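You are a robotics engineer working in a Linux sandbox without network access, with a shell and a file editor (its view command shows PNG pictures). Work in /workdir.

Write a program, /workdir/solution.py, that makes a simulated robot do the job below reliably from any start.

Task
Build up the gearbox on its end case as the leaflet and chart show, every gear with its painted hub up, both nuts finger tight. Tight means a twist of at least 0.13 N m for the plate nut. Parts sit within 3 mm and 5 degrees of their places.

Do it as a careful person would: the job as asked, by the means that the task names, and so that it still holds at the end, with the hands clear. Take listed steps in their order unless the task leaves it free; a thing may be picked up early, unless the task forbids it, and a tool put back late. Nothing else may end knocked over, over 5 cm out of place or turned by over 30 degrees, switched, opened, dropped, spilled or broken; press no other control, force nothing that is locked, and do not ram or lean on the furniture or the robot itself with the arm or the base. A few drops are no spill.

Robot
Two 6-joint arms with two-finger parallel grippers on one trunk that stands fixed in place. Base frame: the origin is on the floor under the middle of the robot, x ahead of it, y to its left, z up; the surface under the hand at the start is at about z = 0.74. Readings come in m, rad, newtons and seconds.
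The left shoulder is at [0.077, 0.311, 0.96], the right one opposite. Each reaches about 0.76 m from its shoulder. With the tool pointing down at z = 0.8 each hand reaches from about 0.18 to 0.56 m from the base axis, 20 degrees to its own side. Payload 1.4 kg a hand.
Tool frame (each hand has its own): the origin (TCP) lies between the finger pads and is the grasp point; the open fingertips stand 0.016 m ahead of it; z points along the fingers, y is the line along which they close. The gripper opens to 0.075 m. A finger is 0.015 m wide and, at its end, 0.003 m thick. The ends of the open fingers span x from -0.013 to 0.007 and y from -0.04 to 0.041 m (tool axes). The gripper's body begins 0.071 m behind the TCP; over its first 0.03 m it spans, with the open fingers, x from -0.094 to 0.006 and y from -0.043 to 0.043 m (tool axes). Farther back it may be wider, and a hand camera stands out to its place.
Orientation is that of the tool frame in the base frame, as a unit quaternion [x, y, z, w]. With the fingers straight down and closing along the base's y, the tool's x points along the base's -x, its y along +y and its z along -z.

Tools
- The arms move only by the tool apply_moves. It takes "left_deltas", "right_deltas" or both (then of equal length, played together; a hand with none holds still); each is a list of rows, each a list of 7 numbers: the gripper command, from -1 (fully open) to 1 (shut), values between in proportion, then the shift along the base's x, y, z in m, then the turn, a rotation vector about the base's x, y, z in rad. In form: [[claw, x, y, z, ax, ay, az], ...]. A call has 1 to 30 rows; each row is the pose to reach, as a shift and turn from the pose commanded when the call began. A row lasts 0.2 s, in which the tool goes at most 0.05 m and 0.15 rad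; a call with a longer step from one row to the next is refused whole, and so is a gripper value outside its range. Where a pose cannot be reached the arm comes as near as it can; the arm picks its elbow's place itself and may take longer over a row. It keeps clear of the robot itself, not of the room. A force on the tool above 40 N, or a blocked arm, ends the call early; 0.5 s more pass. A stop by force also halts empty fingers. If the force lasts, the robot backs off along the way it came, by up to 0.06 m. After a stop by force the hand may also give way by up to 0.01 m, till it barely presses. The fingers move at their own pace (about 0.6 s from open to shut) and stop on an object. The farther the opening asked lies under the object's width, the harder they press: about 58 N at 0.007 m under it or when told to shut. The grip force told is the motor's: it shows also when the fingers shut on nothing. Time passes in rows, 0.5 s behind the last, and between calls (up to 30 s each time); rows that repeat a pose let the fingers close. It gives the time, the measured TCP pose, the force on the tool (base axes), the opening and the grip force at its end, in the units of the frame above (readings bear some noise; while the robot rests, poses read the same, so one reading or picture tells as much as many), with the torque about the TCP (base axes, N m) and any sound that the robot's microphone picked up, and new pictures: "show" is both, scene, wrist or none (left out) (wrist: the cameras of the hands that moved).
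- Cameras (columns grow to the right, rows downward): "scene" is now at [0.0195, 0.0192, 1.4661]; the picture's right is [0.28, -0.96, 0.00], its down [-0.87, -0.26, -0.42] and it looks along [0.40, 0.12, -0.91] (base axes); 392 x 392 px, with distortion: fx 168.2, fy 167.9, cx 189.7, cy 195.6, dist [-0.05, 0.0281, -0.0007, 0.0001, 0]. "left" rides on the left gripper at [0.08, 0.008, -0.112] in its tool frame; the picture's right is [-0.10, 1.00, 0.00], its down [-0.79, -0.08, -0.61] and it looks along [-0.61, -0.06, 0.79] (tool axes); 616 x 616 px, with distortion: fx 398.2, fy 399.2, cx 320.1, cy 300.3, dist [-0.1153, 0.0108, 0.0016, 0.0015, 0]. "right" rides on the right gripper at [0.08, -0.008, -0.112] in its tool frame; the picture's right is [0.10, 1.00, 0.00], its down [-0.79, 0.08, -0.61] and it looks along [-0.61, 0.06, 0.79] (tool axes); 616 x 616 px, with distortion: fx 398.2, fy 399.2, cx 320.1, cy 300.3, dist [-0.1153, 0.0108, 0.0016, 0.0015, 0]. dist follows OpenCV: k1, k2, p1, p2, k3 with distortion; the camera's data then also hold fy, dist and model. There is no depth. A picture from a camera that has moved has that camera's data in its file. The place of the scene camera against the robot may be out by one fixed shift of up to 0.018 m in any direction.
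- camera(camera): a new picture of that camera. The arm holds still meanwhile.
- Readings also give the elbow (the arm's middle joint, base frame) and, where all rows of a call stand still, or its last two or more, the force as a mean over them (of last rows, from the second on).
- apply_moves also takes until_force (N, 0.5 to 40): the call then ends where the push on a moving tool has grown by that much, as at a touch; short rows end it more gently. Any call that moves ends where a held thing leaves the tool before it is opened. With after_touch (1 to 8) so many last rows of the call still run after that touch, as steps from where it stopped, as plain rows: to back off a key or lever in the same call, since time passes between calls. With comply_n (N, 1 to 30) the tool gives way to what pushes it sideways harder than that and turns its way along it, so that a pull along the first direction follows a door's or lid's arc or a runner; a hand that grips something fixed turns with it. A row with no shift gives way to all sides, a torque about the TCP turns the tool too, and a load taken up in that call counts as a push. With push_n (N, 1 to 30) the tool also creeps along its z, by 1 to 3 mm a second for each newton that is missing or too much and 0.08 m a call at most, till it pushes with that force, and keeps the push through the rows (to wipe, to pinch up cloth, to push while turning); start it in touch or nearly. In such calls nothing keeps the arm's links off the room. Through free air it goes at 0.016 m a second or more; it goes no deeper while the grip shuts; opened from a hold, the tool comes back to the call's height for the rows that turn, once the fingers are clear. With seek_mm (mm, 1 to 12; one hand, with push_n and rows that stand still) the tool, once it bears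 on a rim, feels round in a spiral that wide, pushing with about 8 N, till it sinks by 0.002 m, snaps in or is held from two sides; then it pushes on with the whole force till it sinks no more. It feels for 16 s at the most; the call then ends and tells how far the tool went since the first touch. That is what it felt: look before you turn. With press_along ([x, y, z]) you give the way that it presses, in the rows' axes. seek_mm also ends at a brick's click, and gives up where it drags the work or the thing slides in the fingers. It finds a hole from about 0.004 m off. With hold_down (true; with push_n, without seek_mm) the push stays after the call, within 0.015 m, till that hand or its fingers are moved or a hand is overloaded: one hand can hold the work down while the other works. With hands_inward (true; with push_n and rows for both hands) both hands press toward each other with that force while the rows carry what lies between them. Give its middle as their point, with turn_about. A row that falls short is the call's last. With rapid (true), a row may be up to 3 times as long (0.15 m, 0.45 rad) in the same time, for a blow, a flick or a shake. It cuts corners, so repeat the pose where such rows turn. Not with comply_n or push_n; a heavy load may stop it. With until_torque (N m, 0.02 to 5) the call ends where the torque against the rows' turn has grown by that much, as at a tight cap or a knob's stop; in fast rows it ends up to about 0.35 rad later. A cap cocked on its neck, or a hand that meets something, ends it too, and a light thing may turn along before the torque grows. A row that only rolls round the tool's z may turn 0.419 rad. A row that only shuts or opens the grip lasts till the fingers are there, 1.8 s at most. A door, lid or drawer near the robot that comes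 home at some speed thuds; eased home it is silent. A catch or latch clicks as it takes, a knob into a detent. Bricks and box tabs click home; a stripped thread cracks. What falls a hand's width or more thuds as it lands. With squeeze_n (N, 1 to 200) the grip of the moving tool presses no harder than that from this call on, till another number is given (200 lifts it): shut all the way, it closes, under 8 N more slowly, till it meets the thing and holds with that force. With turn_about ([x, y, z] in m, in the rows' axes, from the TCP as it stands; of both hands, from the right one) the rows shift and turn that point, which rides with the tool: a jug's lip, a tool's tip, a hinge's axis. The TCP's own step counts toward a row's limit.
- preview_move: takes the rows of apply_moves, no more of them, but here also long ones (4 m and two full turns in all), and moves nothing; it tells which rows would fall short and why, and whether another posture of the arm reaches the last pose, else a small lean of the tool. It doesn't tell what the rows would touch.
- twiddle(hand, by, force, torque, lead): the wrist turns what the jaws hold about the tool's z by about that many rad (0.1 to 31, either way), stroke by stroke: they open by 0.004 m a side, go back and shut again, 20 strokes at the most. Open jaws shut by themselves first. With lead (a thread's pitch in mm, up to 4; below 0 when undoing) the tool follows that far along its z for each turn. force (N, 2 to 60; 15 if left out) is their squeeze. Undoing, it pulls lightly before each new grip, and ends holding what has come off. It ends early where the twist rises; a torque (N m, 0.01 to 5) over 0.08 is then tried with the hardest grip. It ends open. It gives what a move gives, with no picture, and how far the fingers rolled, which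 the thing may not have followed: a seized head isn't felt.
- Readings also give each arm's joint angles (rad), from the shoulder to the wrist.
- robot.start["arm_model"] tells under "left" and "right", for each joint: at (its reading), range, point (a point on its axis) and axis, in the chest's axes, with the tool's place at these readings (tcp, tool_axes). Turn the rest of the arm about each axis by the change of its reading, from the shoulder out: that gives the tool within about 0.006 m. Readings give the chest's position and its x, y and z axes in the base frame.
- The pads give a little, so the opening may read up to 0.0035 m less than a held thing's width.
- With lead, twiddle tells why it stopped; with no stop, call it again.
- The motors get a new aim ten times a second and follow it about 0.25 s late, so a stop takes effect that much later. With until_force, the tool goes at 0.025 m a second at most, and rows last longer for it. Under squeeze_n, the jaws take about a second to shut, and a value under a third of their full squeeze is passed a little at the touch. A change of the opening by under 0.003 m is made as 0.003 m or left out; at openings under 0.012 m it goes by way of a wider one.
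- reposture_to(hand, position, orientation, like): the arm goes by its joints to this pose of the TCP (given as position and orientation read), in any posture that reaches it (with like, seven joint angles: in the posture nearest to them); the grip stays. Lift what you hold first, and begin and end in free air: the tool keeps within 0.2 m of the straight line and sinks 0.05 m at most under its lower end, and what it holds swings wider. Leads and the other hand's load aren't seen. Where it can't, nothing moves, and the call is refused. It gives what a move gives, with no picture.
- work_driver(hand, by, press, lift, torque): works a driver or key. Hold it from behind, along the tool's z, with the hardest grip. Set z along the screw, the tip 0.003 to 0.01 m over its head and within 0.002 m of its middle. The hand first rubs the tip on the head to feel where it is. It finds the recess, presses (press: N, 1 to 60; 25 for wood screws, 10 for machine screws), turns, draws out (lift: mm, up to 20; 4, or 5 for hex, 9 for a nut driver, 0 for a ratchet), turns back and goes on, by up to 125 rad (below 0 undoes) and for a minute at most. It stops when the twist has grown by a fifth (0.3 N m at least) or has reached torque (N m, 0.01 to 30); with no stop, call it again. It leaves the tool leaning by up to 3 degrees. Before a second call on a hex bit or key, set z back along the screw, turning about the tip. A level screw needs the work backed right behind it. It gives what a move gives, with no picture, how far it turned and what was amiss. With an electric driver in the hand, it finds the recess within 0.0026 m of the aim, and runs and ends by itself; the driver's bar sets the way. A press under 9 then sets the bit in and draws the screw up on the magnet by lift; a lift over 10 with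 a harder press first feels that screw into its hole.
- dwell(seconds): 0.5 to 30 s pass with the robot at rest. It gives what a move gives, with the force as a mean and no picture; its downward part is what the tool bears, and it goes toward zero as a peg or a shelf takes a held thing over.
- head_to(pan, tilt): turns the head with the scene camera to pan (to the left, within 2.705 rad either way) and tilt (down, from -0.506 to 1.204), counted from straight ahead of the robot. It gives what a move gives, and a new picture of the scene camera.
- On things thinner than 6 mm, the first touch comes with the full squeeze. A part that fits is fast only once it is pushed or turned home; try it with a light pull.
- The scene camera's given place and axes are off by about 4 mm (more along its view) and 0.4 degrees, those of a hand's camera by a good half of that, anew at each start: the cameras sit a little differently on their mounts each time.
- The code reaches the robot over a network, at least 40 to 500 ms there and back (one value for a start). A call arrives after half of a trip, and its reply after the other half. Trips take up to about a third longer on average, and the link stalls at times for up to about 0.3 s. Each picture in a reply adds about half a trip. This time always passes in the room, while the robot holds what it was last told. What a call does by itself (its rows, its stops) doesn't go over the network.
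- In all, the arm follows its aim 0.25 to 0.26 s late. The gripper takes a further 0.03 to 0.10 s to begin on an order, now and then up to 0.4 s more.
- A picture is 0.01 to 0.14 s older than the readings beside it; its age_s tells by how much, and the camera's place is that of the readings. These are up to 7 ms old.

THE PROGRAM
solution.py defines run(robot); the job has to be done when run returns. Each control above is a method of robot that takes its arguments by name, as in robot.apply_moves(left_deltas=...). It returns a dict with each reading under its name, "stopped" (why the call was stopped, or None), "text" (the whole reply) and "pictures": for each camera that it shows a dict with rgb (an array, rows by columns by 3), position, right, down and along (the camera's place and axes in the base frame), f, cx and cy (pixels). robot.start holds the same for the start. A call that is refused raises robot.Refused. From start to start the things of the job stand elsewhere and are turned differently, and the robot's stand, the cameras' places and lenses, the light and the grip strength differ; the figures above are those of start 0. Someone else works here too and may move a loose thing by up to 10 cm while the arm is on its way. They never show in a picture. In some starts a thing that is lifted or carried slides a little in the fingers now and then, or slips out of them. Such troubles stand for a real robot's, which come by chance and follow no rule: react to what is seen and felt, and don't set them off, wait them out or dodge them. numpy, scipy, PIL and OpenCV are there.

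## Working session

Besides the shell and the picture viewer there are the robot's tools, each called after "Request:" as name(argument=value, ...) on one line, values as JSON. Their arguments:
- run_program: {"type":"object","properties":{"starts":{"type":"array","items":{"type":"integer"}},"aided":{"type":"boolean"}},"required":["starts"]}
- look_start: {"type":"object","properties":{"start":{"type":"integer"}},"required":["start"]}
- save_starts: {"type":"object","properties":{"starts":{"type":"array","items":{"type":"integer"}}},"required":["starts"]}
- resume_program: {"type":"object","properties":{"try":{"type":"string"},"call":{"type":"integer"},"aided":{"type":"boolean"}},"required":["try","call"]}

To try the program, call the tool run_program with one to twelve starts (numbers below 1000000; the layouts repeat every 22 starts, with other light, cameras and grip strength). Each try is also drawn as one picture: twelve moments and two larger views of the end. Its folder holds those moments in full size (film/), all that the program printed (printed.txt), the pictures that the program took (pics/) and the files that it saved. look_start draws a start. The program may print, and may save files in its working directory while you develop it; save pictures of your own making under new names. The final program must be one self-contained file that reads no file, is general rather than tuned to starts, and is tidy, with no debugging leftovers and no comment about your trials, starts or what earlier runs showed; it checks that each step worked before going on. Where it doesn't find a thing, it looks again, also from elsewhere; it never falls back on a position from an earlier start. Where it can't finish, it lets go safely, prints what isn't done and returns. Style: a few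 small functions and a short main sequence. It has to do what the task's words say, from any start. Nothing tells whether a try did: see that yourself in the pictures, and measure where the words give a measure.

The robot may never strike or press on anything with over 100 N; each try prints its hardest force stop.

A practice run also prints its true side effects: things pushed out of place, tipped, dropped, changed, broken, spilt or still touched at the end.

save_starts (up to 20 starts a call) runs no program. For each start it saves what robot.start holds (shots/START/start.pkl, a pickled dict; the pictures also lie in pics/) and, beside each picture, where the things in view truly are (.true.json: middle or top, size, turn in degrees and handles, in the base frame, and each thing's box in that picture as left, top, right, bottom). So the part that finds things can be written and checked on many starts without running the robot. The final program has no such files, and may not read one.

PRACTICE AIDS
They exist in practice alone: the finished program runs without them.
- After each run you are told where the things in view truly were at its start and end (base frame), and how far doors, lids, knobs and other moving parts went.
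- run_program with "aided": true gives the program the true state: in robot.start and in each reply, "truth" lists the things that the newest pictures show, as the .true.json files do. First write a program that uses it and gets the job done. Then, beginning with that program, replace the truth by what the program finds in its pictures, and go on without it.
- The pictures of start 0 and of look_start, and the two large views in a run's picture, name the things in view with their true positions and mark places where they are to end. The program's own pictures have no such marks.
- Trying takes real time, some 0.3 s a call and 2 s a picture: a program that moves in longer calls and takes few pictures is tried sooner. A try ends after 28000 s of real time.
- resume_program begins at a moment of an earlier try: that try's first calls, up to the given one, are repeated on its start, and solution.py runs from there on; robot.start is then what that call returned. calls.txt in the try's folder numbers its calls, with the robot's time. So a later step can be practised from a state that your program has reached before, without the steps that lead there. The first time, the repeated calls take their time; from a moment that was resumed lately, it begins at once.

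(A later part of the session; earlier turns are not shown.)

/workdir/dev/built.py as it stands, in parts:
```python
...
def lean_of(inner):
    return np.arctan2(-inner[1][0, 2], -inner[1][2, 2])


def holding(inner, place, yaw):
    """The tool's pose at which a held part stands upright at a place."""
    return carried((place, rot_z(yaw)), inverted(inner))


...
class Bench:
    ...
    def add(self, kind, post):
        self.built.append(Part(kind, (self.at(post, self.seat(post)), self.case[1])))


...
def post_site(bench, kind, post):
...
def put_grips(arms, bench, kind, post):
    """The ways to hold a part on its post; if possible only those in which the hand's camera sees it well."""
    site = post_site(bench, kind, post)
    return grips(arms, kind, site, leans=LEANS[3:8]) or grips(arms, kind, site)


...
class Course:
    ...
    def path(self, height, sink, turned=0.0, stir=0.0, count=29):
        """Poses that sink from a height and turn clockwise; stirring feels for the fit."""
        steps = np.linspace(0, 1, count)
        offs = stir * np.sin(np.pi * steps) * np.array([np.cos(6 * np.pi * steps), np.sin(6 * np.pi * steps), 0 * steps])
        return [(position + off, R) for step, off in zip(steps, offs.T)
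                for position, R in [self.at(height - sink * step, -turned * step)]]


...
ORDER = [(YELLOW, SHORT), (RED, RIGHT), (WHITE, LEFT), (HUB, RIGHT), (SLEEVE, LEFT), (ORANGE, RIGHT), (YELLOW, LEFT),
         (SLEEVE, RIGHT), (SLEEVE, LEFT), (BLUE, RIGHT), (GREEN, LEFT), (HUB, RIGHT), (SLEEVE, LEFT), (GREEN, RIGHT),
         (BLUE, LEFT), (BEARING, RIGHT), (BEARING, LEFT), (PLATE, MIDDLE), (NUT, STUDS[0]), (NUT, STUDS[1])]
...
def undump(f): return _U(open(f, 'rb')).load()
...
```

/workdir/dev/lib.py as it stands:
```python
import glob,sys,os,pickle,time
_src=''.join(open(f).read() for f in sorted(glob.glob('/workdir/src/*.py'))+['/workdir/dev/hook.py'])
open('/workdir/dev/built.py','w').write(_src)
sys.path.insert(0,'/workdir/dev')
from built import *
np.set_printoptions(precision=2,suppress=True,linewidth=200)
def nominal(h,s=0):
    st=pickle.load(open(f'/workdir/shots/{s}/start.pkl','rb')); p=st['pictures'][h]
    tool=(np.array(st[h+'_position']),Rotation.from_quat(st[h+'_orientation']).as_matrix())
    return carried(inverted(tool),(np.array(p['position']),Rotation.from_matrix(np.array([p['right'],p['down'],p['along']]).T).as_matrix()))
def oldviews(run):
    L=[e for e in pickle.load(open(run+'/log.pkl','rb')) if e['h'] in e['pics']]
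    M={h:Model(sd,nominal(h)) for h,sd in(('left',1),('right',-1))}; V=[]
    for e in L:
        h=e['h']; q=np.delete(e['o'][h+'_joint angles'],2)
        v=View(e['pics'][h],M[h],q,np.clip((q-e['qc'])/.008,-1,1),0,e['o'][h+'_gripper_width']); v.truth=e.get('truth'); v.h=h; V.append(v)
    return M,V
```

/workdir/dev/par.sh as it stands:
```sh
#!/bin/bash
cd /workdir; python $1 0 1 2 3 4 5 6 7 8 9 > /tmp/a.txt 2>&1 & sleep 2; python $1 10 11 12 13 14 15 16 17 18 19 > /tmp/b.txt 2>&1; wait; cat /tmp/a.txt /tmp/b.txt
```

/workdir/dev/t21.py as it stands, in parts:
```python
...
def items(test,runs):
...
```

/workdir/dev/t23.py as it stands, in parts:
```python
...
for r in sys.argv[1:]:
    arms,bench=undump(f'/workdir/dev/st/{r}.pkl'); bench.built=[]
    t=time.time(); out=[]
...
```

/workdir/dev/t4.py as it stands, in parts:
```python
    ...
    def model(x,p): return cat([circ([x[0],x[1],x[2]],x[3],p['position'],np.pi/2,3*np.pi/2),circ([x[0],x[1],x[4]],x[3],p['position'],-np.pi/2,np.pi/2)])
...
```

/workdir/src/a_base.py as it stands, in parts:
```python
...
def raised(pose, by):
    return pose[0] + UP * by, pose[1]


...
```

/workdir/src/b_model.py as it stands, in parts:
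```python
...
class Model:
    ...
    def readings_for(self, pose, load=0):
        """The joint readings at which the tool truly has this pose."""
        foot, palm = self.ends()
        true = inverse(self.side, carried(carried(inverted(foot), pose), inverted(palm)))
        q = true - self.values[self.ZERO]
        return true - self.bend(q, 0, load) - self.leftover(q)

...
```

```bash
cd /workdir && awk '/> plate/{p=1} p' runs/035_start23/log.txt | grep "^#\|stopped" | grep -v "poise\|loc \|stroke 15[5-9]" | sed "s/\['stopped.*//" | cut -c1-160 | head -80
```

```text
#   > plate right False cost 0.5 [25. 99.] [529.9 -65.8]
#    see 0.74 [ 0.8 -0.3 -0.2  0.  -0.  11.7]
#    landed [ 0.7 -1.2  0.1 -0.  -3.2 -6.1]
#    down [ 0.7 -1.2  0.1 -0.  -3.2 -6.1] width 13.8 [0.2, -1.5, 2.2]
#    stand [ 450. -100.  740.] 90.0
#   > plate left True cost 1.3 [ 25.  269.7] [ 450.2 -100. ]
#    see 0.92 [ 0.4  0.4  0.2 -0.  -0.  -1.5]
#    landed [-0.7  0.6 -0.7  1.8  6.5  4.7]
#    down [-0.6  0.5 -0.5  3.   7.8  4.7] width 13.8 [-5.7, 5.5, 0.4]
#    held 0.74 [ 0.1 -0.2  0.6 -8.1 -6.7 -6. ]
#    case 0.59 [-0.4  0.5  0.3  1.   0.2 -0.2]
#    at [-0.9 -0.7 -8.1  2.6 18.   7.5]
#    on [-0.9 -0.7 -8.1  2.6 18.   7.5] [-3.2, 2.9, -3.6]
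#    low [-1.4 -0.   1.7 -1.2  4.7  6.1] [2.9, -1.6, 1.5]
#    seat 0.52 [ -0.7  -0.3   4.4 -40.    0.    0. ]
#   > nut left True cost 1.3 [ 30.  -51.6] [ 426.2 -162.8]
#    see 0.66 [  1.4  -1.4  -1.1  -0.    0.  239.3]
#    landed [-2.3  0.4 -2.7  4.   8.2 -0.3]
#    landed [-1.8 -0.8 -1.8  0.7  9.5  0.5]
#    down [ -0.4  -5.3   3.2 -16.    1.7  -1. ] width 15.9 [-0.9, 1.9, 0.5]
#    held 0.56 [ -4.7  -0.3  -2.3  23.  -19.1   1.5]
#    case 0.52 [ 0.7  0.1  0.  -2.8 -0.1  1. ]
#    pull 1.5
#    stroke 161.5 width 16.2 [ 0.8  1.7  1.8 -0.8 -0.6  4.4]
#    stroke 161.0 width 16.2 [ 0.9  2.5  1.4 -2.8  1.2  8.7]
#    stroke 160.5 width 16.2 [ 0.2  0.5  1.6 -2.5 -3.8  4.5]
#    stroke 160.0 width 15.9 [ 0.2  0.5  1.5 -1.6 -0.9  4.5]
#    stroke 154.5 width 16.2 [ 1.6  2.5  1.6 -2.3 -0.2  5. ]
#    stroke 154.0 width 16.2 [ 0.5  1.8  2.  -0.5  1.9  6.4]
#    stroke 153.5 width 16.2 [ 1.1  2.7  1.3 -2.4  0.9  6.8]
441 1154.0 apply_moves {'left_deltas': 18, 'show': 'none', 'until_torque': 0.2} stopped in row 4 (left hand): the torque grew by the amount asked; the commanded
#    tight width 16.2 [0.05, 0.02, -0.16] [-0.2 -1.2 -9.6]
#   > nut right False cost 0.5 [44.  17.1] [ 691.5 -105.9]
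#    see 0.87 [ 0.3  0.2 -0.  -0.  -0.   0. ]
#    landed [ 2.1  0.8  4.8  7.1 -8.7 -0.5]
#    landed [ 0.   2.  -1.1  3.7  0.7  2.3]
#    down [ 0.7  2.3 -1.   6.1 -2.1  0.9] width 15.9 [-7.3, -4.4, 1.7]
#    stand [375. 100. 740.] 51.779567945149985
#   > nut left True cost 1.4 [ 30.  -32.1] [374.9 102.2]
#    see 0.66 [ 1.2  0.3 -0.3 -0.  -0.  -0.4]
#    landed [-0.7 -1.  -0.5 -2.2  3.4 -3.4]
#    down [-0.9 -0.9 -1.  -0.4  5.9 -3.4] width 15.9 [-2.1, 2.1, 1.6]
470 1220.1 apply_moves {'left_deltas': 14, 'show': 'none'} stopped in row 6 (left hand): the held thing left the tool; the commanded pose is now the measured on
# Trying again: the nut slipped out
#    found nut 0.07 [565.4 -15.4]
#    found nut 0.08 [293.1 -22.5]
#    found nut 0.08 [389.1 707.2]
#   > nut left True cost 1.4 [30.  43.6] [389.1 707.2]
#    see 0.17 [ -0.2  -0.1  -0.2   0.   -0.  -18.9]
# Trying again: the nut is not where it was
#    found nut 0.10 [667.5 707.2]
#    found nut 0.09 [352.7 707.2]
#    found nut 0.10 [ 769.2 -479.9]
#    found nut 0.09 [399.8  91.4]
#    found nut 0.07 [717.3 508.9]
#    found nut 0.09 [ 780.5 -484.5]
#    found nut 0.09 [562.8 707.2]
#    found nut 0.09 [350.4 707.2]
#    found nut 0.09 [350.4 707.2]
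#   > nut left False cost 0.1 [25. 47.] [350.4 707.2]
#    see 0.25 [ 0.2 -0.4 -0.4 -0.   0.   5.9]
# Trying again: the nut is not where it was
#    found nut 0.09 [402.   88.2]
#    found nut 0.09 [659.  707.2]
#    found nut 0.09 [659.  707.2]
#    found nut 0.09 [400.1  91.8]
#    found nut 0.08 [400.4  91.6]
#    found nut 0.09 [ 756.9 -481.7]
#    found nut 0.09 [328.5 704.9]
#    found nut 0.09 [402.   95.4]
#    found nut 0.08 [568.5 707.1]
#   > nut left False cost 0.6 [48.  38.7] [568.5 707.1]
#    see 0.19 [-0.3 -0.2  0.2 -0.  -0.  -5.7]
# Trying again: the nut is not where it was
#    found nut 0.11 [330.4 705. ]
#    found nut 0.11 [330.4 705. ]
#    found nut 0.08 [330.9 707.1]
#   > nut left False cost 0.1 [30.  48.9] [330.9 707.1]
#    see 0.13 [-0.6 -0.6 -0.1  0.  -0.  -7.6]
# Trying again: the nut is not where it was
```

```bash
cd /workdir && for r in runs/035_start*; do echo -n "$r "; awk '/> plate/{p=1} /> nut/{p=0} p' $r/log.txt | grep "seat \|#    low" | cut -c5-60 | tr '\n' ' '; echo; done; grep -h "slipped out" runs/0*/log.txt | sort | uniq -c; python - <<'EOF'
import glob,re,collections
C=collections.defaultdict(list)
for f in sorted(glob.glob('runs/035_start*/log.txt')):
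    name=None;n=0
    for l in open(f):
        if l.startswith('#   >'):
            if n: C[name].append(n)
            name=l.split()[2]; n=0
        if l.startswith('#    on ') or l.startswith('#    pull'): n+=1
    if n: C[name].append(n)
for k,v in C.items(): print(k,sorted(collections.Counter(v).items()))
EOF
for r in runs/035_start*; do grep -B14 "cannot be brought to its place in\|not gripped" $r/log.txt | grep "^#" | grep -v "poise\|loc \|found" | cut -c1-110; done
```

```text
runs/035_start22  low [-1.5 -0.5  1.2  1.   5.8 -1.3] [-1.4, -0.2, 2.5]  seat 0.54 [-0.8 -0.6  7.  -0.   0.   0. ] 
runs/035_start23  low [-1.4 -0.   1.7 -1.2  4.7  6.1] [2.9, -1.6, 1.5]  seat 0.52 [ -0.7  -0.3   4.4 -40.    0.    0. ] 
runs/035_start24  low [-0.7 -0.8  2.9 -5.7  2.4  0.2] [3.4, -3.8, 1.7]  seat 0.57 [ -0.4  -1.    7.  -60.    0.   -0. ] 
runs/035_start25  low [-1.5  0.8  0.3 -2.7  5.3  0.3] [2.8, -1.3, 1.1]  seat 0.67 [-1.2 -1.2  0.3 -0.   0.   0. ] 
runs/035_start26  low [-1.7  0.8  1.  -1.9  4.9  3.9] [2.4, -1.5, -0.4]  seat 0.67 [-0.8  0.5 -0.5 -0.  -0.   0. ] 
runs/035_start27  low [-1.1 -0.2 -1.1 -0.1  7.6  2.6] [3.8, -0.8, 0.5]  seat 0.65 [ 0.2  0.1  1.4  0.  -0.  -0. ] 
runs/035_start28  low [ 0.6 -0.2  1.9  4.4 -2.  -1.8] [1.9, 1.6, 7.4]  seat 0.63 [-0.   1.1  0.   0.   0.  -0. ] 
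runs/035_start30  low [-0.4 -1.1  1.5 -1.5  4.2 -3.1] [4.2, 4.2, 2.4]  seat 0.63 [  0.1   0.3   5.7 -60.    0.   -0. ]  low [ -1.7  -3.3   4.5 -15.3   1.   -0.2] [2.6, 2.5, 9.  seat 0.51 [ -1.    0.6   2.9 -40.   -0.    0. ] 
runs/035_start31  low [-0.7  0.9  2.2  1.8  1.3 -2.3] [3.1, -1.7, 1.9]  seat 0.48 [ 0.4 -0.4  7.6 20.   0.   0. ] 
runs/035_start33  low [-0.7 -0.3  0.8  0.1  1.9 -3.2] [3.6, -2.7, 3.0]  seat 0.69 [-0.4  0.3 -0.4  0.  -0.  -0. ] 
      1 # Trying again: the bearing slipped out
      1 # Trying again: the blue gear slipped out
      1 # Trying again: the brass hub slipped out
      1 # Trying again: the nut slipped out
      3 # Trying again: the plate slipped out
      4 # Trying again: the sleeve slipped out
      1 # the orange gear slipped out
      1 # the yellow gear slipped out
yellow [(1, 20)]
red [(1, 10)]
white [(1, 10)]
brass [(1, 20), (4, 1)]
sleeve [(1, 40)]
orange [(1, 10)]
blue [(1, 20)]
green [(1, 20)]
bearing [(1, 20), (2, 1)]
plate [(1, 9), (2, 1)]
nut [(1, 19), (5, 1)]
#    see 0.87 [ 2.7  0.  -0.3  0.  -0.   0. ]
#    landed [-1.   1.1  0.2  6.1  1.4  2.6]
#    down [-1.   0.7  0.2  4.5  1.2  1.4] width 26.7 [-4.1, -1.5, 1.9]
#    held 0.83 [  -0.2    0.2    0.2  -15.2 -165.6    9. ]
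# Trying again: the sleeve cannot be brought to its place in this hold
#    on [-2.7  2.   1.   7.1 -9.4  2.6] [-2.2, 0.1, 1.2]
#    held 0.79 [ -0.2   0.1   0.2  -3.5 -11.3   1.4]
#    case 0.18 [ 1.4  0.  -0.8 -1.9  0.1  0.2]
#    at [-0.1 -0.4  0.6  3.2  1.8 -3.1]
#    on [ -2.4   2.6   2.3  10.5 -12.3  -0.6] [2.7, 1.9, 6.3]
# Trying again: the bearing cannot be brought to its place in this hold
#    landed [-2.4  0.8  2.7 -2.8  5.6  0.6]
#    down [ 1.9  0.2  2.7  0.6 -4.2 -2.6] width 0.0 [-1.0, -1.5, 5.0]
# Trying again: the nut was not gripped well
#   > yellow gear left True cost 0.9 [25. 55.] [288.6 372.3]
#    see 1.00 [ 0.6 -0.4 -0.1 -0.   0.   0. ]
#    landed [ -3.6  -2.8  -2.7 -12.5  11.7  -3.2]
#    landed [ -2.8  -2.4  -1.8 -10.6  10.7  -7.7]
#    down [-2.2 -2.  -2.1 -9.2  7.9 -3.8] width 0.0 [0.0, -0.4, 2.3]
# Trying again: the yellow gear was not gripped well
#    landed [-0.9  0.4  5.6 -3.8 -5.1  1.2]
#    landed [-1.1  0.5  5.6 -4.8  2.9 -0.5]
#    landed [-1.7  0.1  5.6 -4.   7.6 -0.3]
#    landed [-2.4  1.   5.9 -1.5  2.6  1.2]
#    down [-0.9  0.8  6.   3.1 -0.5 -1.2] width 0.0 [-0.5, -1.7, 4.6]
# Trying again: the plate was not gripped well
#    seat 1.00 [ 1.3 -0.2  0.2  0.   0.  -0. ]
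#   > green gear left True cost 0.3 [20.  -2.6] [502.3 221.1]
#    see 0.97 [ 0.5 -0.4 -0.5  0.  -0.   0. ]
#    landed [-1.1 -0.7 -1.6 -5.4  8.8  3.3]
#    down [-1.3 -0.3 -2.1 -2.7 11.4  4.1] width 0.0 [-4.2, 0.7, 0.7]
# Trying again: the green gear was not gripped well
#    see 0.96 [-0.3  0.   0.1 -0.  -0.   0. ]
#    landed [ 0.9  2.  -0.1  7.9 -2.6  0.2]
#    down [ 0.9  2.1 -0.1  9.3 -2.7 -1.9] width 54.8 [-1.6, 0.3, 1.4]
#    held 0.96 [   1.5   -0.    -0.2    7.5 -153.2   -4.1]
# Trying again: the brass hub cannot be brought to its place in this hold
#    pull 7.7
# Trying again: the nut cannot be brought to its place in this hold
#    see 0.89 [ 1.7 -1.1 -0.   0.  -0.  -0. ]
#    landed [-0.5  1.2 -1.  -2.9  6.1  2.9]
#    down [-0.6  2.2 -1.  -2.4  6.2  5. ] width 26.7 [-2.2, -1.3, 1.0]
#    held 0.86 [   0.7   -0.     0.7    0.1 -138.    -0. ]
# Trying again: the sleeve cannot be brought to its place in this hold
#    see 0.91 [ 0.5  0.5 -0.2 -0.  -0.  -0. ]
#    landed [ 0.5  1.3 -0.2  3.9  3.   2. ]
#    down [ 0.4  1.3 -0.7  4.4  5.1  1.9] width 54.8 [-2.3, 0.0, 3.4]
#    held 0.98 [   0.7   -0.2    0.1    8.4 -143.9   -4. ]
# Trying again: the brass hub cannot be brought to its place in this hold
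#    see 0.85 [ 0.9  0.1 -0.4 -0.  -0.  -0. ]
#    landed [-0.2  0.1 -0.5  1.1  2.  -3.8]
#    down [-0.   0.2 -0.6  2.1  3.1 -5.7] width 40.7 [-3.4, -0.8, 2.9]
#    held 0.85 [   1.1   -0.2   -0.1   -3.9 -155.     1.9]
# Trying again: the bearing cannot be brought to its place in this hold
```

```bash
cd /workdir && cat > dev/t37.py <<'EOF'
import sys; sys.path.insert(0,'/workdir/dev')
from lib import *
for r in sys.argv[1:]:
    arms,bench=undump(f'/workdir/dev/st/{r}.pkl'); bench.built=[]; bench.parts=[]; out=[]
    for k,(kind,post) in enumerate(ORDER):
        if k in (0,1,2,3,15,17,18,19):
            site=post_site(bench,kind,post); o=[]
            for g in sorted(put_grips(arms,bench,kind,post),key=lambda g:(g.arm.side,lean_of(g.inner))):
                Q=np.array([g.arm.model.readings_for(raised(holding(g.inner,site.place,g.yaw+by),h)) for by in (-site.swing,0,site.swing) for h in (0,site.rise)])
                o.append('%s%.0f:%.2f'%(g.arm.hand[0],np.degrees(lean_of(g.inner)),Q[:,2].min()))
            if min(float(x.split(':')[1]) for x in o)<.85: out.append('%d '%k+' '.join(o))
        bench.add(kind,post)
    print(r,bench.case[0][:2],' | '.join(out),flush=True)
EOF
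dev/par.sh dev/t37.py
```

```text
0 [0.4  0.21] 0 r54:0.65 r57:0.78 l44:2.67 l48:2.77 l51:2.82 l54:2.81 l57:2.81 | 3 r35:0.55 l10:1.57 l20:1.71 l25:1.78 l30:1.89 l35:1.90 | 15 r35:0.63 l10:1.56 l20:1.79 l25:1.90 l30:2.01 l35:2.11
1 [0.49 0.11] 1 r35:0.70 l20:0.96 l25:1.14 l30:1.29 l35:1.37 | 3 r30:0.47 r35:0.65 l20:0.94 l25:1.09 l30:1.28 l35:1.34 | 15 r30:0.47 r35:0.88 l20:1.06 l25:1.25 l30:1.41 l35:1.56 | 17 l10:0.61 l20:1.09 l25:1.26 l30:1.40 l35:1.54 | 19 l30:0.62 l35:0.79
2 [0.49 0.05] 0 r44:0.52 r48:0.96 r51:1.49 r54:1.64 r57:1.70 l-20:1.47 l44:2.16 l48:2.24 l51:2.29 l54:2.32 l57:2.39 | 1 r25:0.57 r30:0.90 r35:1.12 l20:0.59 l25:0.88 l30:1.02 l35:1.25 | 2 l20:0.82 l25:0.94 l30:1.05 l35:1.53 | 3 r25:0.61 r30:0.83 r35:1.04 l20:0.61 l25:0.87 l30:1.06 l35:1.21 | 15 r25:0.76 r30:1.03 r35:1.24 l20:0.76 l25:1.02 l30:1.22 l35:1.39 | 17 r35:0.70 l20:0.82 l25:1.03 l30:1.21 l35:1.36 | 18 l10:0.77 l20:1.01 l25:1.11 l30:1.19 l35:1.27 | 19 r25:0.67 r30:0.83 r35:0.95
3 [0.5  0.12] 1 r35:0.57 l20:1.01 l25:1.18 l30:1.33 l35:1.41 | 3 r35:0.54 l10:0.57 l20:0.99 l25:1.13 l30:1.31 l35:1.37 | 15 r35:0.72 l10:0.57 l20:1.11 l25:1.29 l30:1.45 l35:1.59 | 17 l10:0.71 l20:1.14 l25:1.30 l30:1.44 l35:1.57 | 19 l25:0.50 l30:0.71 l35:0.85
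4 [0.44 0.21] 0 r54:0.75 r57:0.87 l44:2.55 l48:2.64 l51:2.70 l54:2.75 l57:2.80
5 [0.49 0.16] 0 r51:0.70 r54:0.83 r57:0.94 l44:2.34 l48:2.41 l51:2.47 l54:2.52 l57:2.57 | 1 l10:0.77 l20:1.18 l25:1.33 l30:1.44 l35:1.60 | 15 l10:0.83 l20:1.24 l25:1.40 l30:1.55 l35:1.68 | 19 l20:0.72 l25:0.86 l30:0.98 l35:1.08
6 [0.41 0.21] 0 r51:0.56 r54:0.73 r57:0.84 l44:2.66 l48:2.78 l51:2.81 l54:2.82 l57:2.80 | 3 r35:0.56 l10:1.57 l20:1.71 l25:1.78 l30:1.89 l35:1.90 | 15 r35:0.65 l10:1.57 l20:1.80 l25:1.91 l30:2.02 l35:2.12
7 [0.5  0.16] 0 r51:0.61 r54:0.77 r57:0.89 l48:2.38 l51:2.44 l54:2.49 l57:2.54 | 1 l10:0.68 l20:1.13 l25:1.29 l30:1.44 l35:1.57 | 3 l10:0.74 l20:1.04 l25:1.16 l30:1.33 l35:1.36 | 15 l10:0.75 l20:1.20 l25:1.36 l30:1.52 l35:1.65 | 17 l10:0.82 l20:1.22 l25:1.37 l30:1.51 l35:1.65 | 19 l20:0.60 l25:0.77 l30:0.91 l35:1.02
8 [0.5  0.02] 0 r-20:0.53 r44:0.61 r48:1.18 r51:1.71 r54:1.76 r57:1.82 l-20:1.35 l-10:1.31 l44:2.08 l48:2.15 l51:2.18 l54:2.20 l57:2.29 | 1 r20:0.54 r25:0.85 r30:1.11 r35:1.25 l25:0.67 l30:0.78 l35:0.99 | 2 r35:0.85 l20:0.61 l25:0.81 l30:0.96 l35:1.39 | 3 r20:0.53 r25:0.70 r30:0.99 r35:1.16 l25:0.69 l30:0.90 l35:1.02 | 15 r20:0.66 r25:0.96 r30:1.17 r35:1.35 l25:0.78 l30:1.04 l35:1.23 | 17 r30:0.80 r35:1.01 l25:0.78 l30:1.00 l35:1.17 | 19 r20:0.70 r25:0.84 r30:0.96 r35:1.06
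9 [0.49 0.1 ] 1 r35:0.76 l20:0.94 l25:1.13 l30:1.28 l35:1.36 | 3 r30:0.56 r35:0.73 l20:0.93 l25:1.08 l30:1.28 l35:1.34 | 15 r30:0.58 r35:0.93 l20:1.05 l25:1.24 l30:1.41 l35:1.56 | 17 l10:0.58 l20:1.08 l25:1.25 l30:1.40 l35:1.53 | 19 r35:0.50 l30:0.58 l35:0.76
10 [0.41 0.2 ] 0 r51:0.71 r54:0.83 r57:0.93 l44:2.65 l48:2.78 l51:2.81 l54:2.81 l57:2.79 | 1 r35:0.57 l10:1.53 l20:1.74 l25:1.84 l30:1.94 l35:2.01 | 3 r35:0.73 l10:1.56 l20:1.70 l25:1.77 l30:1.88 l35:1.89 | 15 r35:0.79 l10:1.56 l20:1.79 l25:1.90 l30:2.01 l35:2.12 | 19 r35:0.47 l10:1.38 l20:1.51 l25:1.57 l30:1.63 l35:1.68
11 [0.51 0.06] 1 r30:0.68 r35:0.92 l20:0.50 l25:0.80 l30:1.03 l35:1.20 | 2 l20:0.75 l25:0.89 l30:1.00 l35:1.50 | 3 r30:0.69 r35:0.80 l20:0.56 l25:0.81 l30:1.02 l35:1.18 | 15 r30:0.80 r35:1.06 l20:0.67 l25:0.97 l30:1.18 l35:1.36 | 17 l20:0.73 l25:0.98 l30:1.16 l35:1.32 | 19 r35:0.67
12 [0.49 0.17] 0 r51:0.63 r54:0.78 r57:0.90 l44:2.36 l48:2.44 l51:2.50 l54:2.54 l57:2.60 | 19 l20:0.79 l25:0.91 l30:1.02 l35:1.11
13 [0.5 0.2] 0 r57:0.71 l44:2.29 l48:2.38 l51:2.44 l54:2.49 l57:2.54 | 1 l10:0.78 l20:1.20 l25:1.36 l30:1.48 l35:1.64 | 3 l10:0.84 l20:1.06 l25:1.15 l30:1.31 l35:1.40 | 15 l10:0.84 l20:1.25 l25:1.41 l30:1.56 l35:1.69 | 19 l20:0.80 l25:0.93 l30:1.03 l35:1.13
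14 [0.5  0.12] 1 r35:0.50 l20:0.94 l25:1.13 l30:1.28 l35:1.36 | 3 r35:0.66 l20:0.91 l25:1.07 l30:1.26 l35:1.32 | 15 r35:0.68 l20:1.04 l25:1.24 l30:1.40 l35:1.55 | 17 l10:0.56 l20:1.08 l25:1.25 l30:1.40 l35:1.53 | 19 l30:0.59 l35:0.77
15 [0.38 0.22] 1 r35:0.58 l10:1.65 l20:1.84 l25:1.93 l30:2.03 l35:2.09 | 3 r35:0.74 l10:1.68 l20:1.81 l25:1.87 l30:1.97 l35:1.98 | 15 r35:0.80 l10:1.68 l20:1.89 l25:1.99 l30:2.09 l35:2.20 | 19 r35:0.50 l10:1.50 l20:1.62 l25:1.67 l30:1.72 l35:1.77
16 [0.39 0.22] 0 r51:0.65 r54:0.79 r57:1.08 l44:2.72 l48:2.82 l51:2.83 l54:2.81 l57:2.77 | 1 r35:0.52 l10:1.62 l20:1.81 l25:1.91 l30:2.01 l35:2.07 | 3 r35:0.70 l10:1.65 l20:1.78 l25:1.84 l30:1.94 l35:1.96 | 15 r35:0.76 l10:1.65 l20:1.86 l25:1.97 l30:2.07 l35:2.17
17 [0.45 0.21] 0 r54:0.63 r57:0.78 l44:2.52 l48:2.61 l51:2.66 l54:2.72 l57:2.77
18 [0.5  0.15] 0 r51:0.79 r54:0.91 r57:1.01 l48:2.34 l51:2.39 l54:2.44 l57:2.50 | 15 l10:0.60 l20:1.12 l25:1.30 l30:1.46 l35:1.60 | 17 l10:0.68 l20:1.14 l25:1.31 l30:1.46 l35:1.60 | 19 l25:0.66 l30:0.82 l35:0.94
19 [0.41 0.2 ] 0 r51:0.69 r54:0.81 r57:0.91 l44:2.62 l48:2.74 l51:2.81 l54:2.82 l57:2.83 | 1 r35:0.57 l10:1.48 l20:1.71 l25:1.81 l30:1.92 l35:1.98 | 3 r35:0.73 l10:1.52 l20:1.66 l25:1.73 l30:1.84 l35:1.86 | 15 r35:0.79 l10:1.52 l20:1.75 l25:1.87 l30:1.98 l35:2.09
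```

```bash
cd /workdir && wc -l src/*.py && cat src/a_base.py src/e_arm.py
```

```text
  143 src/a_base.py
   66 src/b_model.py
  263 src/c_view.py
  315 src/d_find.py
  157 src/e_arm.py
  138 src/f_plan.py
  152 src/g_bench.py
  180 src/h_work.py
  224 src/i_build.py
 1638 total
"""Builds the gearbox on its end case, level by level, with two soft arms and their hand cameras."""
from collections import Counter, namedtuple
from contextlib import suppress
from dataclasses import dataclass, replace
from itertools import combinations, islice, product

import cv2
import numpy as np
from scipy.linalg import block_diag
from scipy.spatial.distance import cdist
from scipy.spatial.transform import Rotation

MM = 0.001
BENCH = 0.74
UP = np.array([0.0, 0.0, 1.0])


class Trouble(Exception):
    """A step went wrong, and may be tried anew."""


class Stuck(Exception):
    """The job cannot go on."""


# ---------------------------------------------------------------- geometry

def rot_x(a):
    c, s = np.cos(a), np.sin(a)
    return np.array([[1, 0, 0], [0, c, -s], [0, s, c]])


def rot_y(a):
    c, s = np.cos(a), np.sin(a)
    return np.array([[c, 0, s], [0, 1, 0], [-s, 0, c]])


def rot_z(a):
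    c, s = np.cos(a), np.sin(a)
    return np.array([[c, -s, 0], [s, c, 0], [0, 0, 1]])


def turn(vector):
    return cv2.Rodrigues(np.array(vector, float))[0]


def turn_between(R, R0):
    return Rotation.from_matrix(R @ R0.T).as_rotvec()


def shifted(pose, by):
    return pose[0] + by[:3], turn(by[3:]) @ pose[1]


def raised(pose, by):
    return pose[0] + UP * by, pose[1]


def difference(pose, pose0):
    return np.r_[pose[0] - pose0[0], turn_between(pose[1], pose0[1])]


def carried(pose, inner):
    """The pose `inner`, given in the frame of `pose`, in the frame that `pose` is given in."""
    return pose[0] + pose[1] @ inner[0], pose[1] @ inner[1]


def inverted(pose):
    return -pose[1].T @ pose[0], pose[1].T


def placed(pose, points):
    return points @ pose[1].T + pose[0]


def facing(yaw, lean):
    """Tool axes with the jaws level: fingers down, leaning by `lean` toward the heading `yaw`."""
    return rot_z(yaw) @ rot_y(np.pi - lean)


def spread(*axes):
    """All combinations of the given coordinates, one to a row."""
    return np.stack(np.meshgrid(*axes, indexing="ij"), -1).reshape(-1, len(axes))


def length(vectors):
    return np.linalg.norm(vectors, axis=-1)


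def jacobian(f, x, step=1e-5):
    y = f(x)
    return y, np.column_stack([(f(x + d) - y) / step for d in np.eye(len(x)) * step])


# ---------------------------------------------------------------- the arm's linkage

Q_MIN = np.array([-2.55, -1.50, 0.42, -1.50, 0.25, -2.02])
Q_MAX = np.array([2.98, 2.02, 3.02, 1.50, 2.90, 2.02])
SHOULDER = np.array([0.06, 0.30, 0.96])
REACH_OUT, UPPER_ARM, FOREARM, WRIST = 0.02, 0.264, np.array([-0.06, 0, 0.245]), 0.074
HAND = np.array([0.044, 0, 0.1663])


def linkage(side, q):
    """Tool pose, and each joint's point and axis, at the joint angles q (side: 1 left, -1 right)."""
    R = rot_z(-side * q[0])
    points, axes = [SHOULDER * [1, side, 1]], [-side * UP]
    points.append(points[0] + R[:, 0] * REACH_OUT)
    for angle, link in zip(q[1:4], (UP * UPPER_ARM, FOREARM, UP * WRIST)):
        axes.append(R[:, 1])
        R = R @ rot_y(angle)
        points.append(points[-1] + R @ link)
    axes.append(-side * R[:, 0])
    R = R @ rot_x(-side * (q[4] - np.pi / 2)) @ rot_z(-side * q[5])
    return (points[-1] + R @ HAND, R), np.array(points + points[-1:]), np.array(axes + [-side * R[:, 2]])


def forward(side, q):
    return linkage(side, q)[0]


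def slack(q):
    """How far the joints are from the nearest end of their ranges."""
    return np.minimum(q - Q_MIN, Q_MAX - q).min()


def inverse(side, pose):
    """Joint angles for a tool pose; beyond the arm's length, those of the stretched arm."""
    w = pose[0] - pose[1] @ HAND - SHOULDER * [1, side, 1]
    swing = np.arctan2(w[1], w[0])
    M = rot_z(-swing) @ pose[1]
    dip, bend = np.arctan2(M[0, 2], M[2, 2]) % (2 * np.pi), np.arcsin(np.clip(-M[1, 2], -1, 1))
    N = (rot_y(dip) @ rot_x(bend)).T @ M
    r, h = np.hypot(w[0], w[1]) - REACH_OUT - WRIST * np.sin(dip), w[2] - WRIST * np.cos(dip)
    fore = np.linalg.norm(FOREARM)
    cosine = np.clip((r * r + h * h - UPPER_ARM ** 2 - fore ** 2) / (2 * UPPER_ARM * fore), -1, 0.99)
    fold = np.arccos(cosine)
    lift = np.arctan2(r, h) - np.arctan2(fore * np.sin(fold), UPPER_ARM + fore * cosine)
    elbow = fold - np.arctan2(FOREARM[0], FOREARM[2])
    return np.array([-side * swing, lift, elbow, dip - lift - elbow, np.pi / 2 - side * bend,
                     -side * np.arctan2(N[1, 0], N[0, 0])])


# ---------------------------------------------------------------- moving an arm

STIFFNESS = np.array([80, 80, 80, 10, 10, 10.0])
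LIFT = np.eye(6)[1]
SETTLING = np.array([0, 2, 4, 0, 1, 0]) * 1e-3
RUN_UP = np.array([12, 20, -20, 20, -20, 20]) * 1e-3


class Arm:
    """One arm: it keeps track of its commanded angles and moves to true poses."""

    def __init__(self, robot, hand):
        self.robot, self.hand, self.side = robot, hand, 1 if hand == "left" else -1
        start, picture = robot.start, robot.start["pictures"][hand]
        tool = np.array(start[hand + "_position"]), Rotation.from_quat(start[hand + "_orientation"]).as_matrix()
        axes = Rotation.from_matrix(np.array([picture[k] for k in ("right", "down", "along")]).T).as_matrix()
        self.model = Model(self.side, carried(inverted(tool), (np.array(picture["position"]), axes)))
        self.gap, self.held, self.view, self.trim = FULL_OPENING, None, None, np.zeros(6)
        self.read(start)
        self.aim, self.adrift = self.q, True

    def read(self, reply):
        self.q, self.opening = np.delete(reply[self.hand + "_joint angles"], 2), reply[self.hand + "_gripper_width"]
        self.reply = reply

    def load(self):
        return self.held.kind.mass if self.held else 0.0

    def state(self):
        return self.q, np.clip((self.q - self.aim) / 0.008, -1, 1), self.load()

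    def tool(self):
        return self.model.tool(*self.state())

    def droop(self, q, load):
        """How far the joints come to rest from their command."""
        return SETTLING + (self.model.torques(q, load) - self.model.torques(q, 0)) / STIFFNESS

    def friction(self, q):
        """How far each joint's command must lead for it to move."""
        weight = abs(self.model.torques(q, self.load()))
        return np.array([6.5, 12 + 1.2 * weight[1], 12 + 1.1 * weight[2], 16.5, 10, 10]) * 1e-3

    def aim_for(self, pose, push=0.0):
        """The command that brings the tool to a true pose, or as near as the joints allow, to push down there."""
        load = self.load() - push / 9.8
        q = self.model.readings_for(pose, load)
        return np.clip(q - self.droop(q, load), Q_MIN + 0.025, Q_MAX - 0.025)

    def play(self, aims, look=False, **options):
        """Commands these angles, a row each or more where a step is long; False if the robot stopped or fell short."""
        aims = self.through(aims)
        for first in range(0, len(aims), 30):
            batch, origin = aims[first:first + 30], forward(self.side, self.aim)
            rows = [[1 - 2 * self.gap / FULL_OPENING, *difference(forward(self.side, q), origin)] for q in batch]
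            show = "wrist" if look and first + 30 >= len(aims) else "none"
            try:
                reply = self.robot.apply_moves(**{self.hand + "_deltas": np.array(rows).tolist()}, show=show, **options)
            except self.robot.Refused as why:
                self.adrift = True
                raise Trouble(f"a move was refused: {why}")
            self.read(reply)
            done = not reply["stopped"] and "out of reach" not in reply["text"]
            self.aim = batch[-1] if done else self.q
            self.adrift |= not done
            if not done:
                break
        if look:
            shown = reply if show == "wrist" else self.robot.camera(camera=self.hand)
            self.view = View(shown["pictures"][self.hand], self.model, *self.state(), self.opening)
        return done

    def reposture(self, q):
        """Goes to these angles by a move that sets the command outright, if the robot finds a way."""
        position, R = forward(self.side, q)
        with suppress(self.robot.Refused):
            self.read(self.robot.reposture_to(hand=self.hand, position=position.tolist(), like=np.insert(q, 2, 0).tolist(),
                                              orientation=Rotation.from_matrix(R).as_quat().tolist()))
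            self.aim, self.adrift = q, False

    def between(self, a, b):
        """Even steps by the joints, each short enough for a row."""
        for count in range(1, 99):
            aims = np.linspace(a, b, count + 1)
            poses = [forward(self.side, q) for q in aims]
            steps = np.array([difference(*pair) for pair in zip(poses[1:], poses)])
            if length(steps[:, :3]).max() < 0.047 and length(steps[:, 3:]).max() < 0.145:
                return list(aims[1:])

    def through(self, aims):
        """Rows from the present command through these."""
        return [q for a, b in zip([self.aim] + aims, aims) for q in self.between(a, b)]

    def line(self, start, pose, stride):
        """Poses on the straight way from one to another."""
        way = difference(pose, start)
        count = int(max(length(way[:3]) / stride, length(way[3:]) / (4 * stride))) + 1
        return [shifted(start, way * k / count) for k in range(count + 1)]

    def follow(self, poses, push=0.0, **options):
        """Goes along true poses; each joint's command leads by its friction."""
        aims = np.array([self.aim_for(pose, push) for pose in poses])
        steps = np.diff(aims, axis=0)
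        ways = np.clip(8 * steps / (abs(steps).max() + 1e-6), -1, 1)
        aims = [q + self.friction(q) * way for q, way in zip(aims[1:], ways)]
        return self.play(aims + aims[-1:], **options)

    def glide(self, pose, stride=15 * MM, **options):
        return self.follow(self.line(self.tool(), pose, stride), **options)

    def sweep(self):
        """The tool's shift per radian of the shoulder's lifting joint."""
        tool, points, axes = linkage(self.side, self.q)
        return np.cross(axes[1], tool[0] - points[1])

    def settle(self, pose, above=0.0, **options):
        """Comes to rest over a pose. Each joint runs up from the same side as always, and learns what it falls short."""
        lift = LIFT * above / self.sweep()[2]
        aim = self.aim_for(pose) + lift
        lead = self.friction(aim) * np.sign(RUN_UP) + self.trim
        back = aim - RUN_UP - lead
        run = [aim + lead - RUN_UP * share for share in (1, 0.75, 0.5, 0.25, 0, 0)]
        self.play([(self.aim + back) / 2, back, back] + run, **options)
        short = self.model.readings_for(pose) + lift - self.model.readings_for(self.tool())
        self.trim = np.clip(self.trim + 0.3 * np.clip(short, -0.012, 0.012), -0.012, 0.012)

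    def poise(self, pose, above, within):
        """Comes to rest so that the shoulder alone can lower the tool onto a pose; False if it keeps missing."""
        for _ in range(5):
            self.settle(pose, above)
            off = self.tool()[0] - pose[0]
            miss = off - self.sweep() * off[2] / self.sweep()[2]
            note('   poise', np.r_[miss[:2], off[2]] * 1e3, self.trim * 1e3)
            if length(miss) < within:
                break
        return length(miss) < 3 * MM

    def lower(self, height, push, **options):
        """Lowers the tool by the shoulder alone, while friction holds the other joints, and pushes there."""
        lever = -self.sweep()[2]
        lead = (self.tool()[0][2] - height) / lever + push * lever / STIFFNESS[1]
        return self.play([self.aim + LIFT * lead * share for share in (0.2, 0.4, 0.6, 0.8, 1, 1)], **options)

    def land(self, pose, push):
        """Brings the open jaws down round a part: by the shoulder alone, unless that would sweep a finger across it."""
        self.glide(raised(pose, 17 * MM), 10 * MM)
        if abs(self.sweep() @ pose[1][:, 1]) < 0.3 * abs(self.sweep()[2]):
            self.poise(pose, 12 * MM, 2 * MM)
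            self.lower(pose[0][2], push)
        else:
            self.glide(pose, 3 * MM, push=push)

    def grip(self, gap, **options):
        self.gap = min(gap, FULL_OPENING)
        self.play([self.aim] * 3, **options)
```

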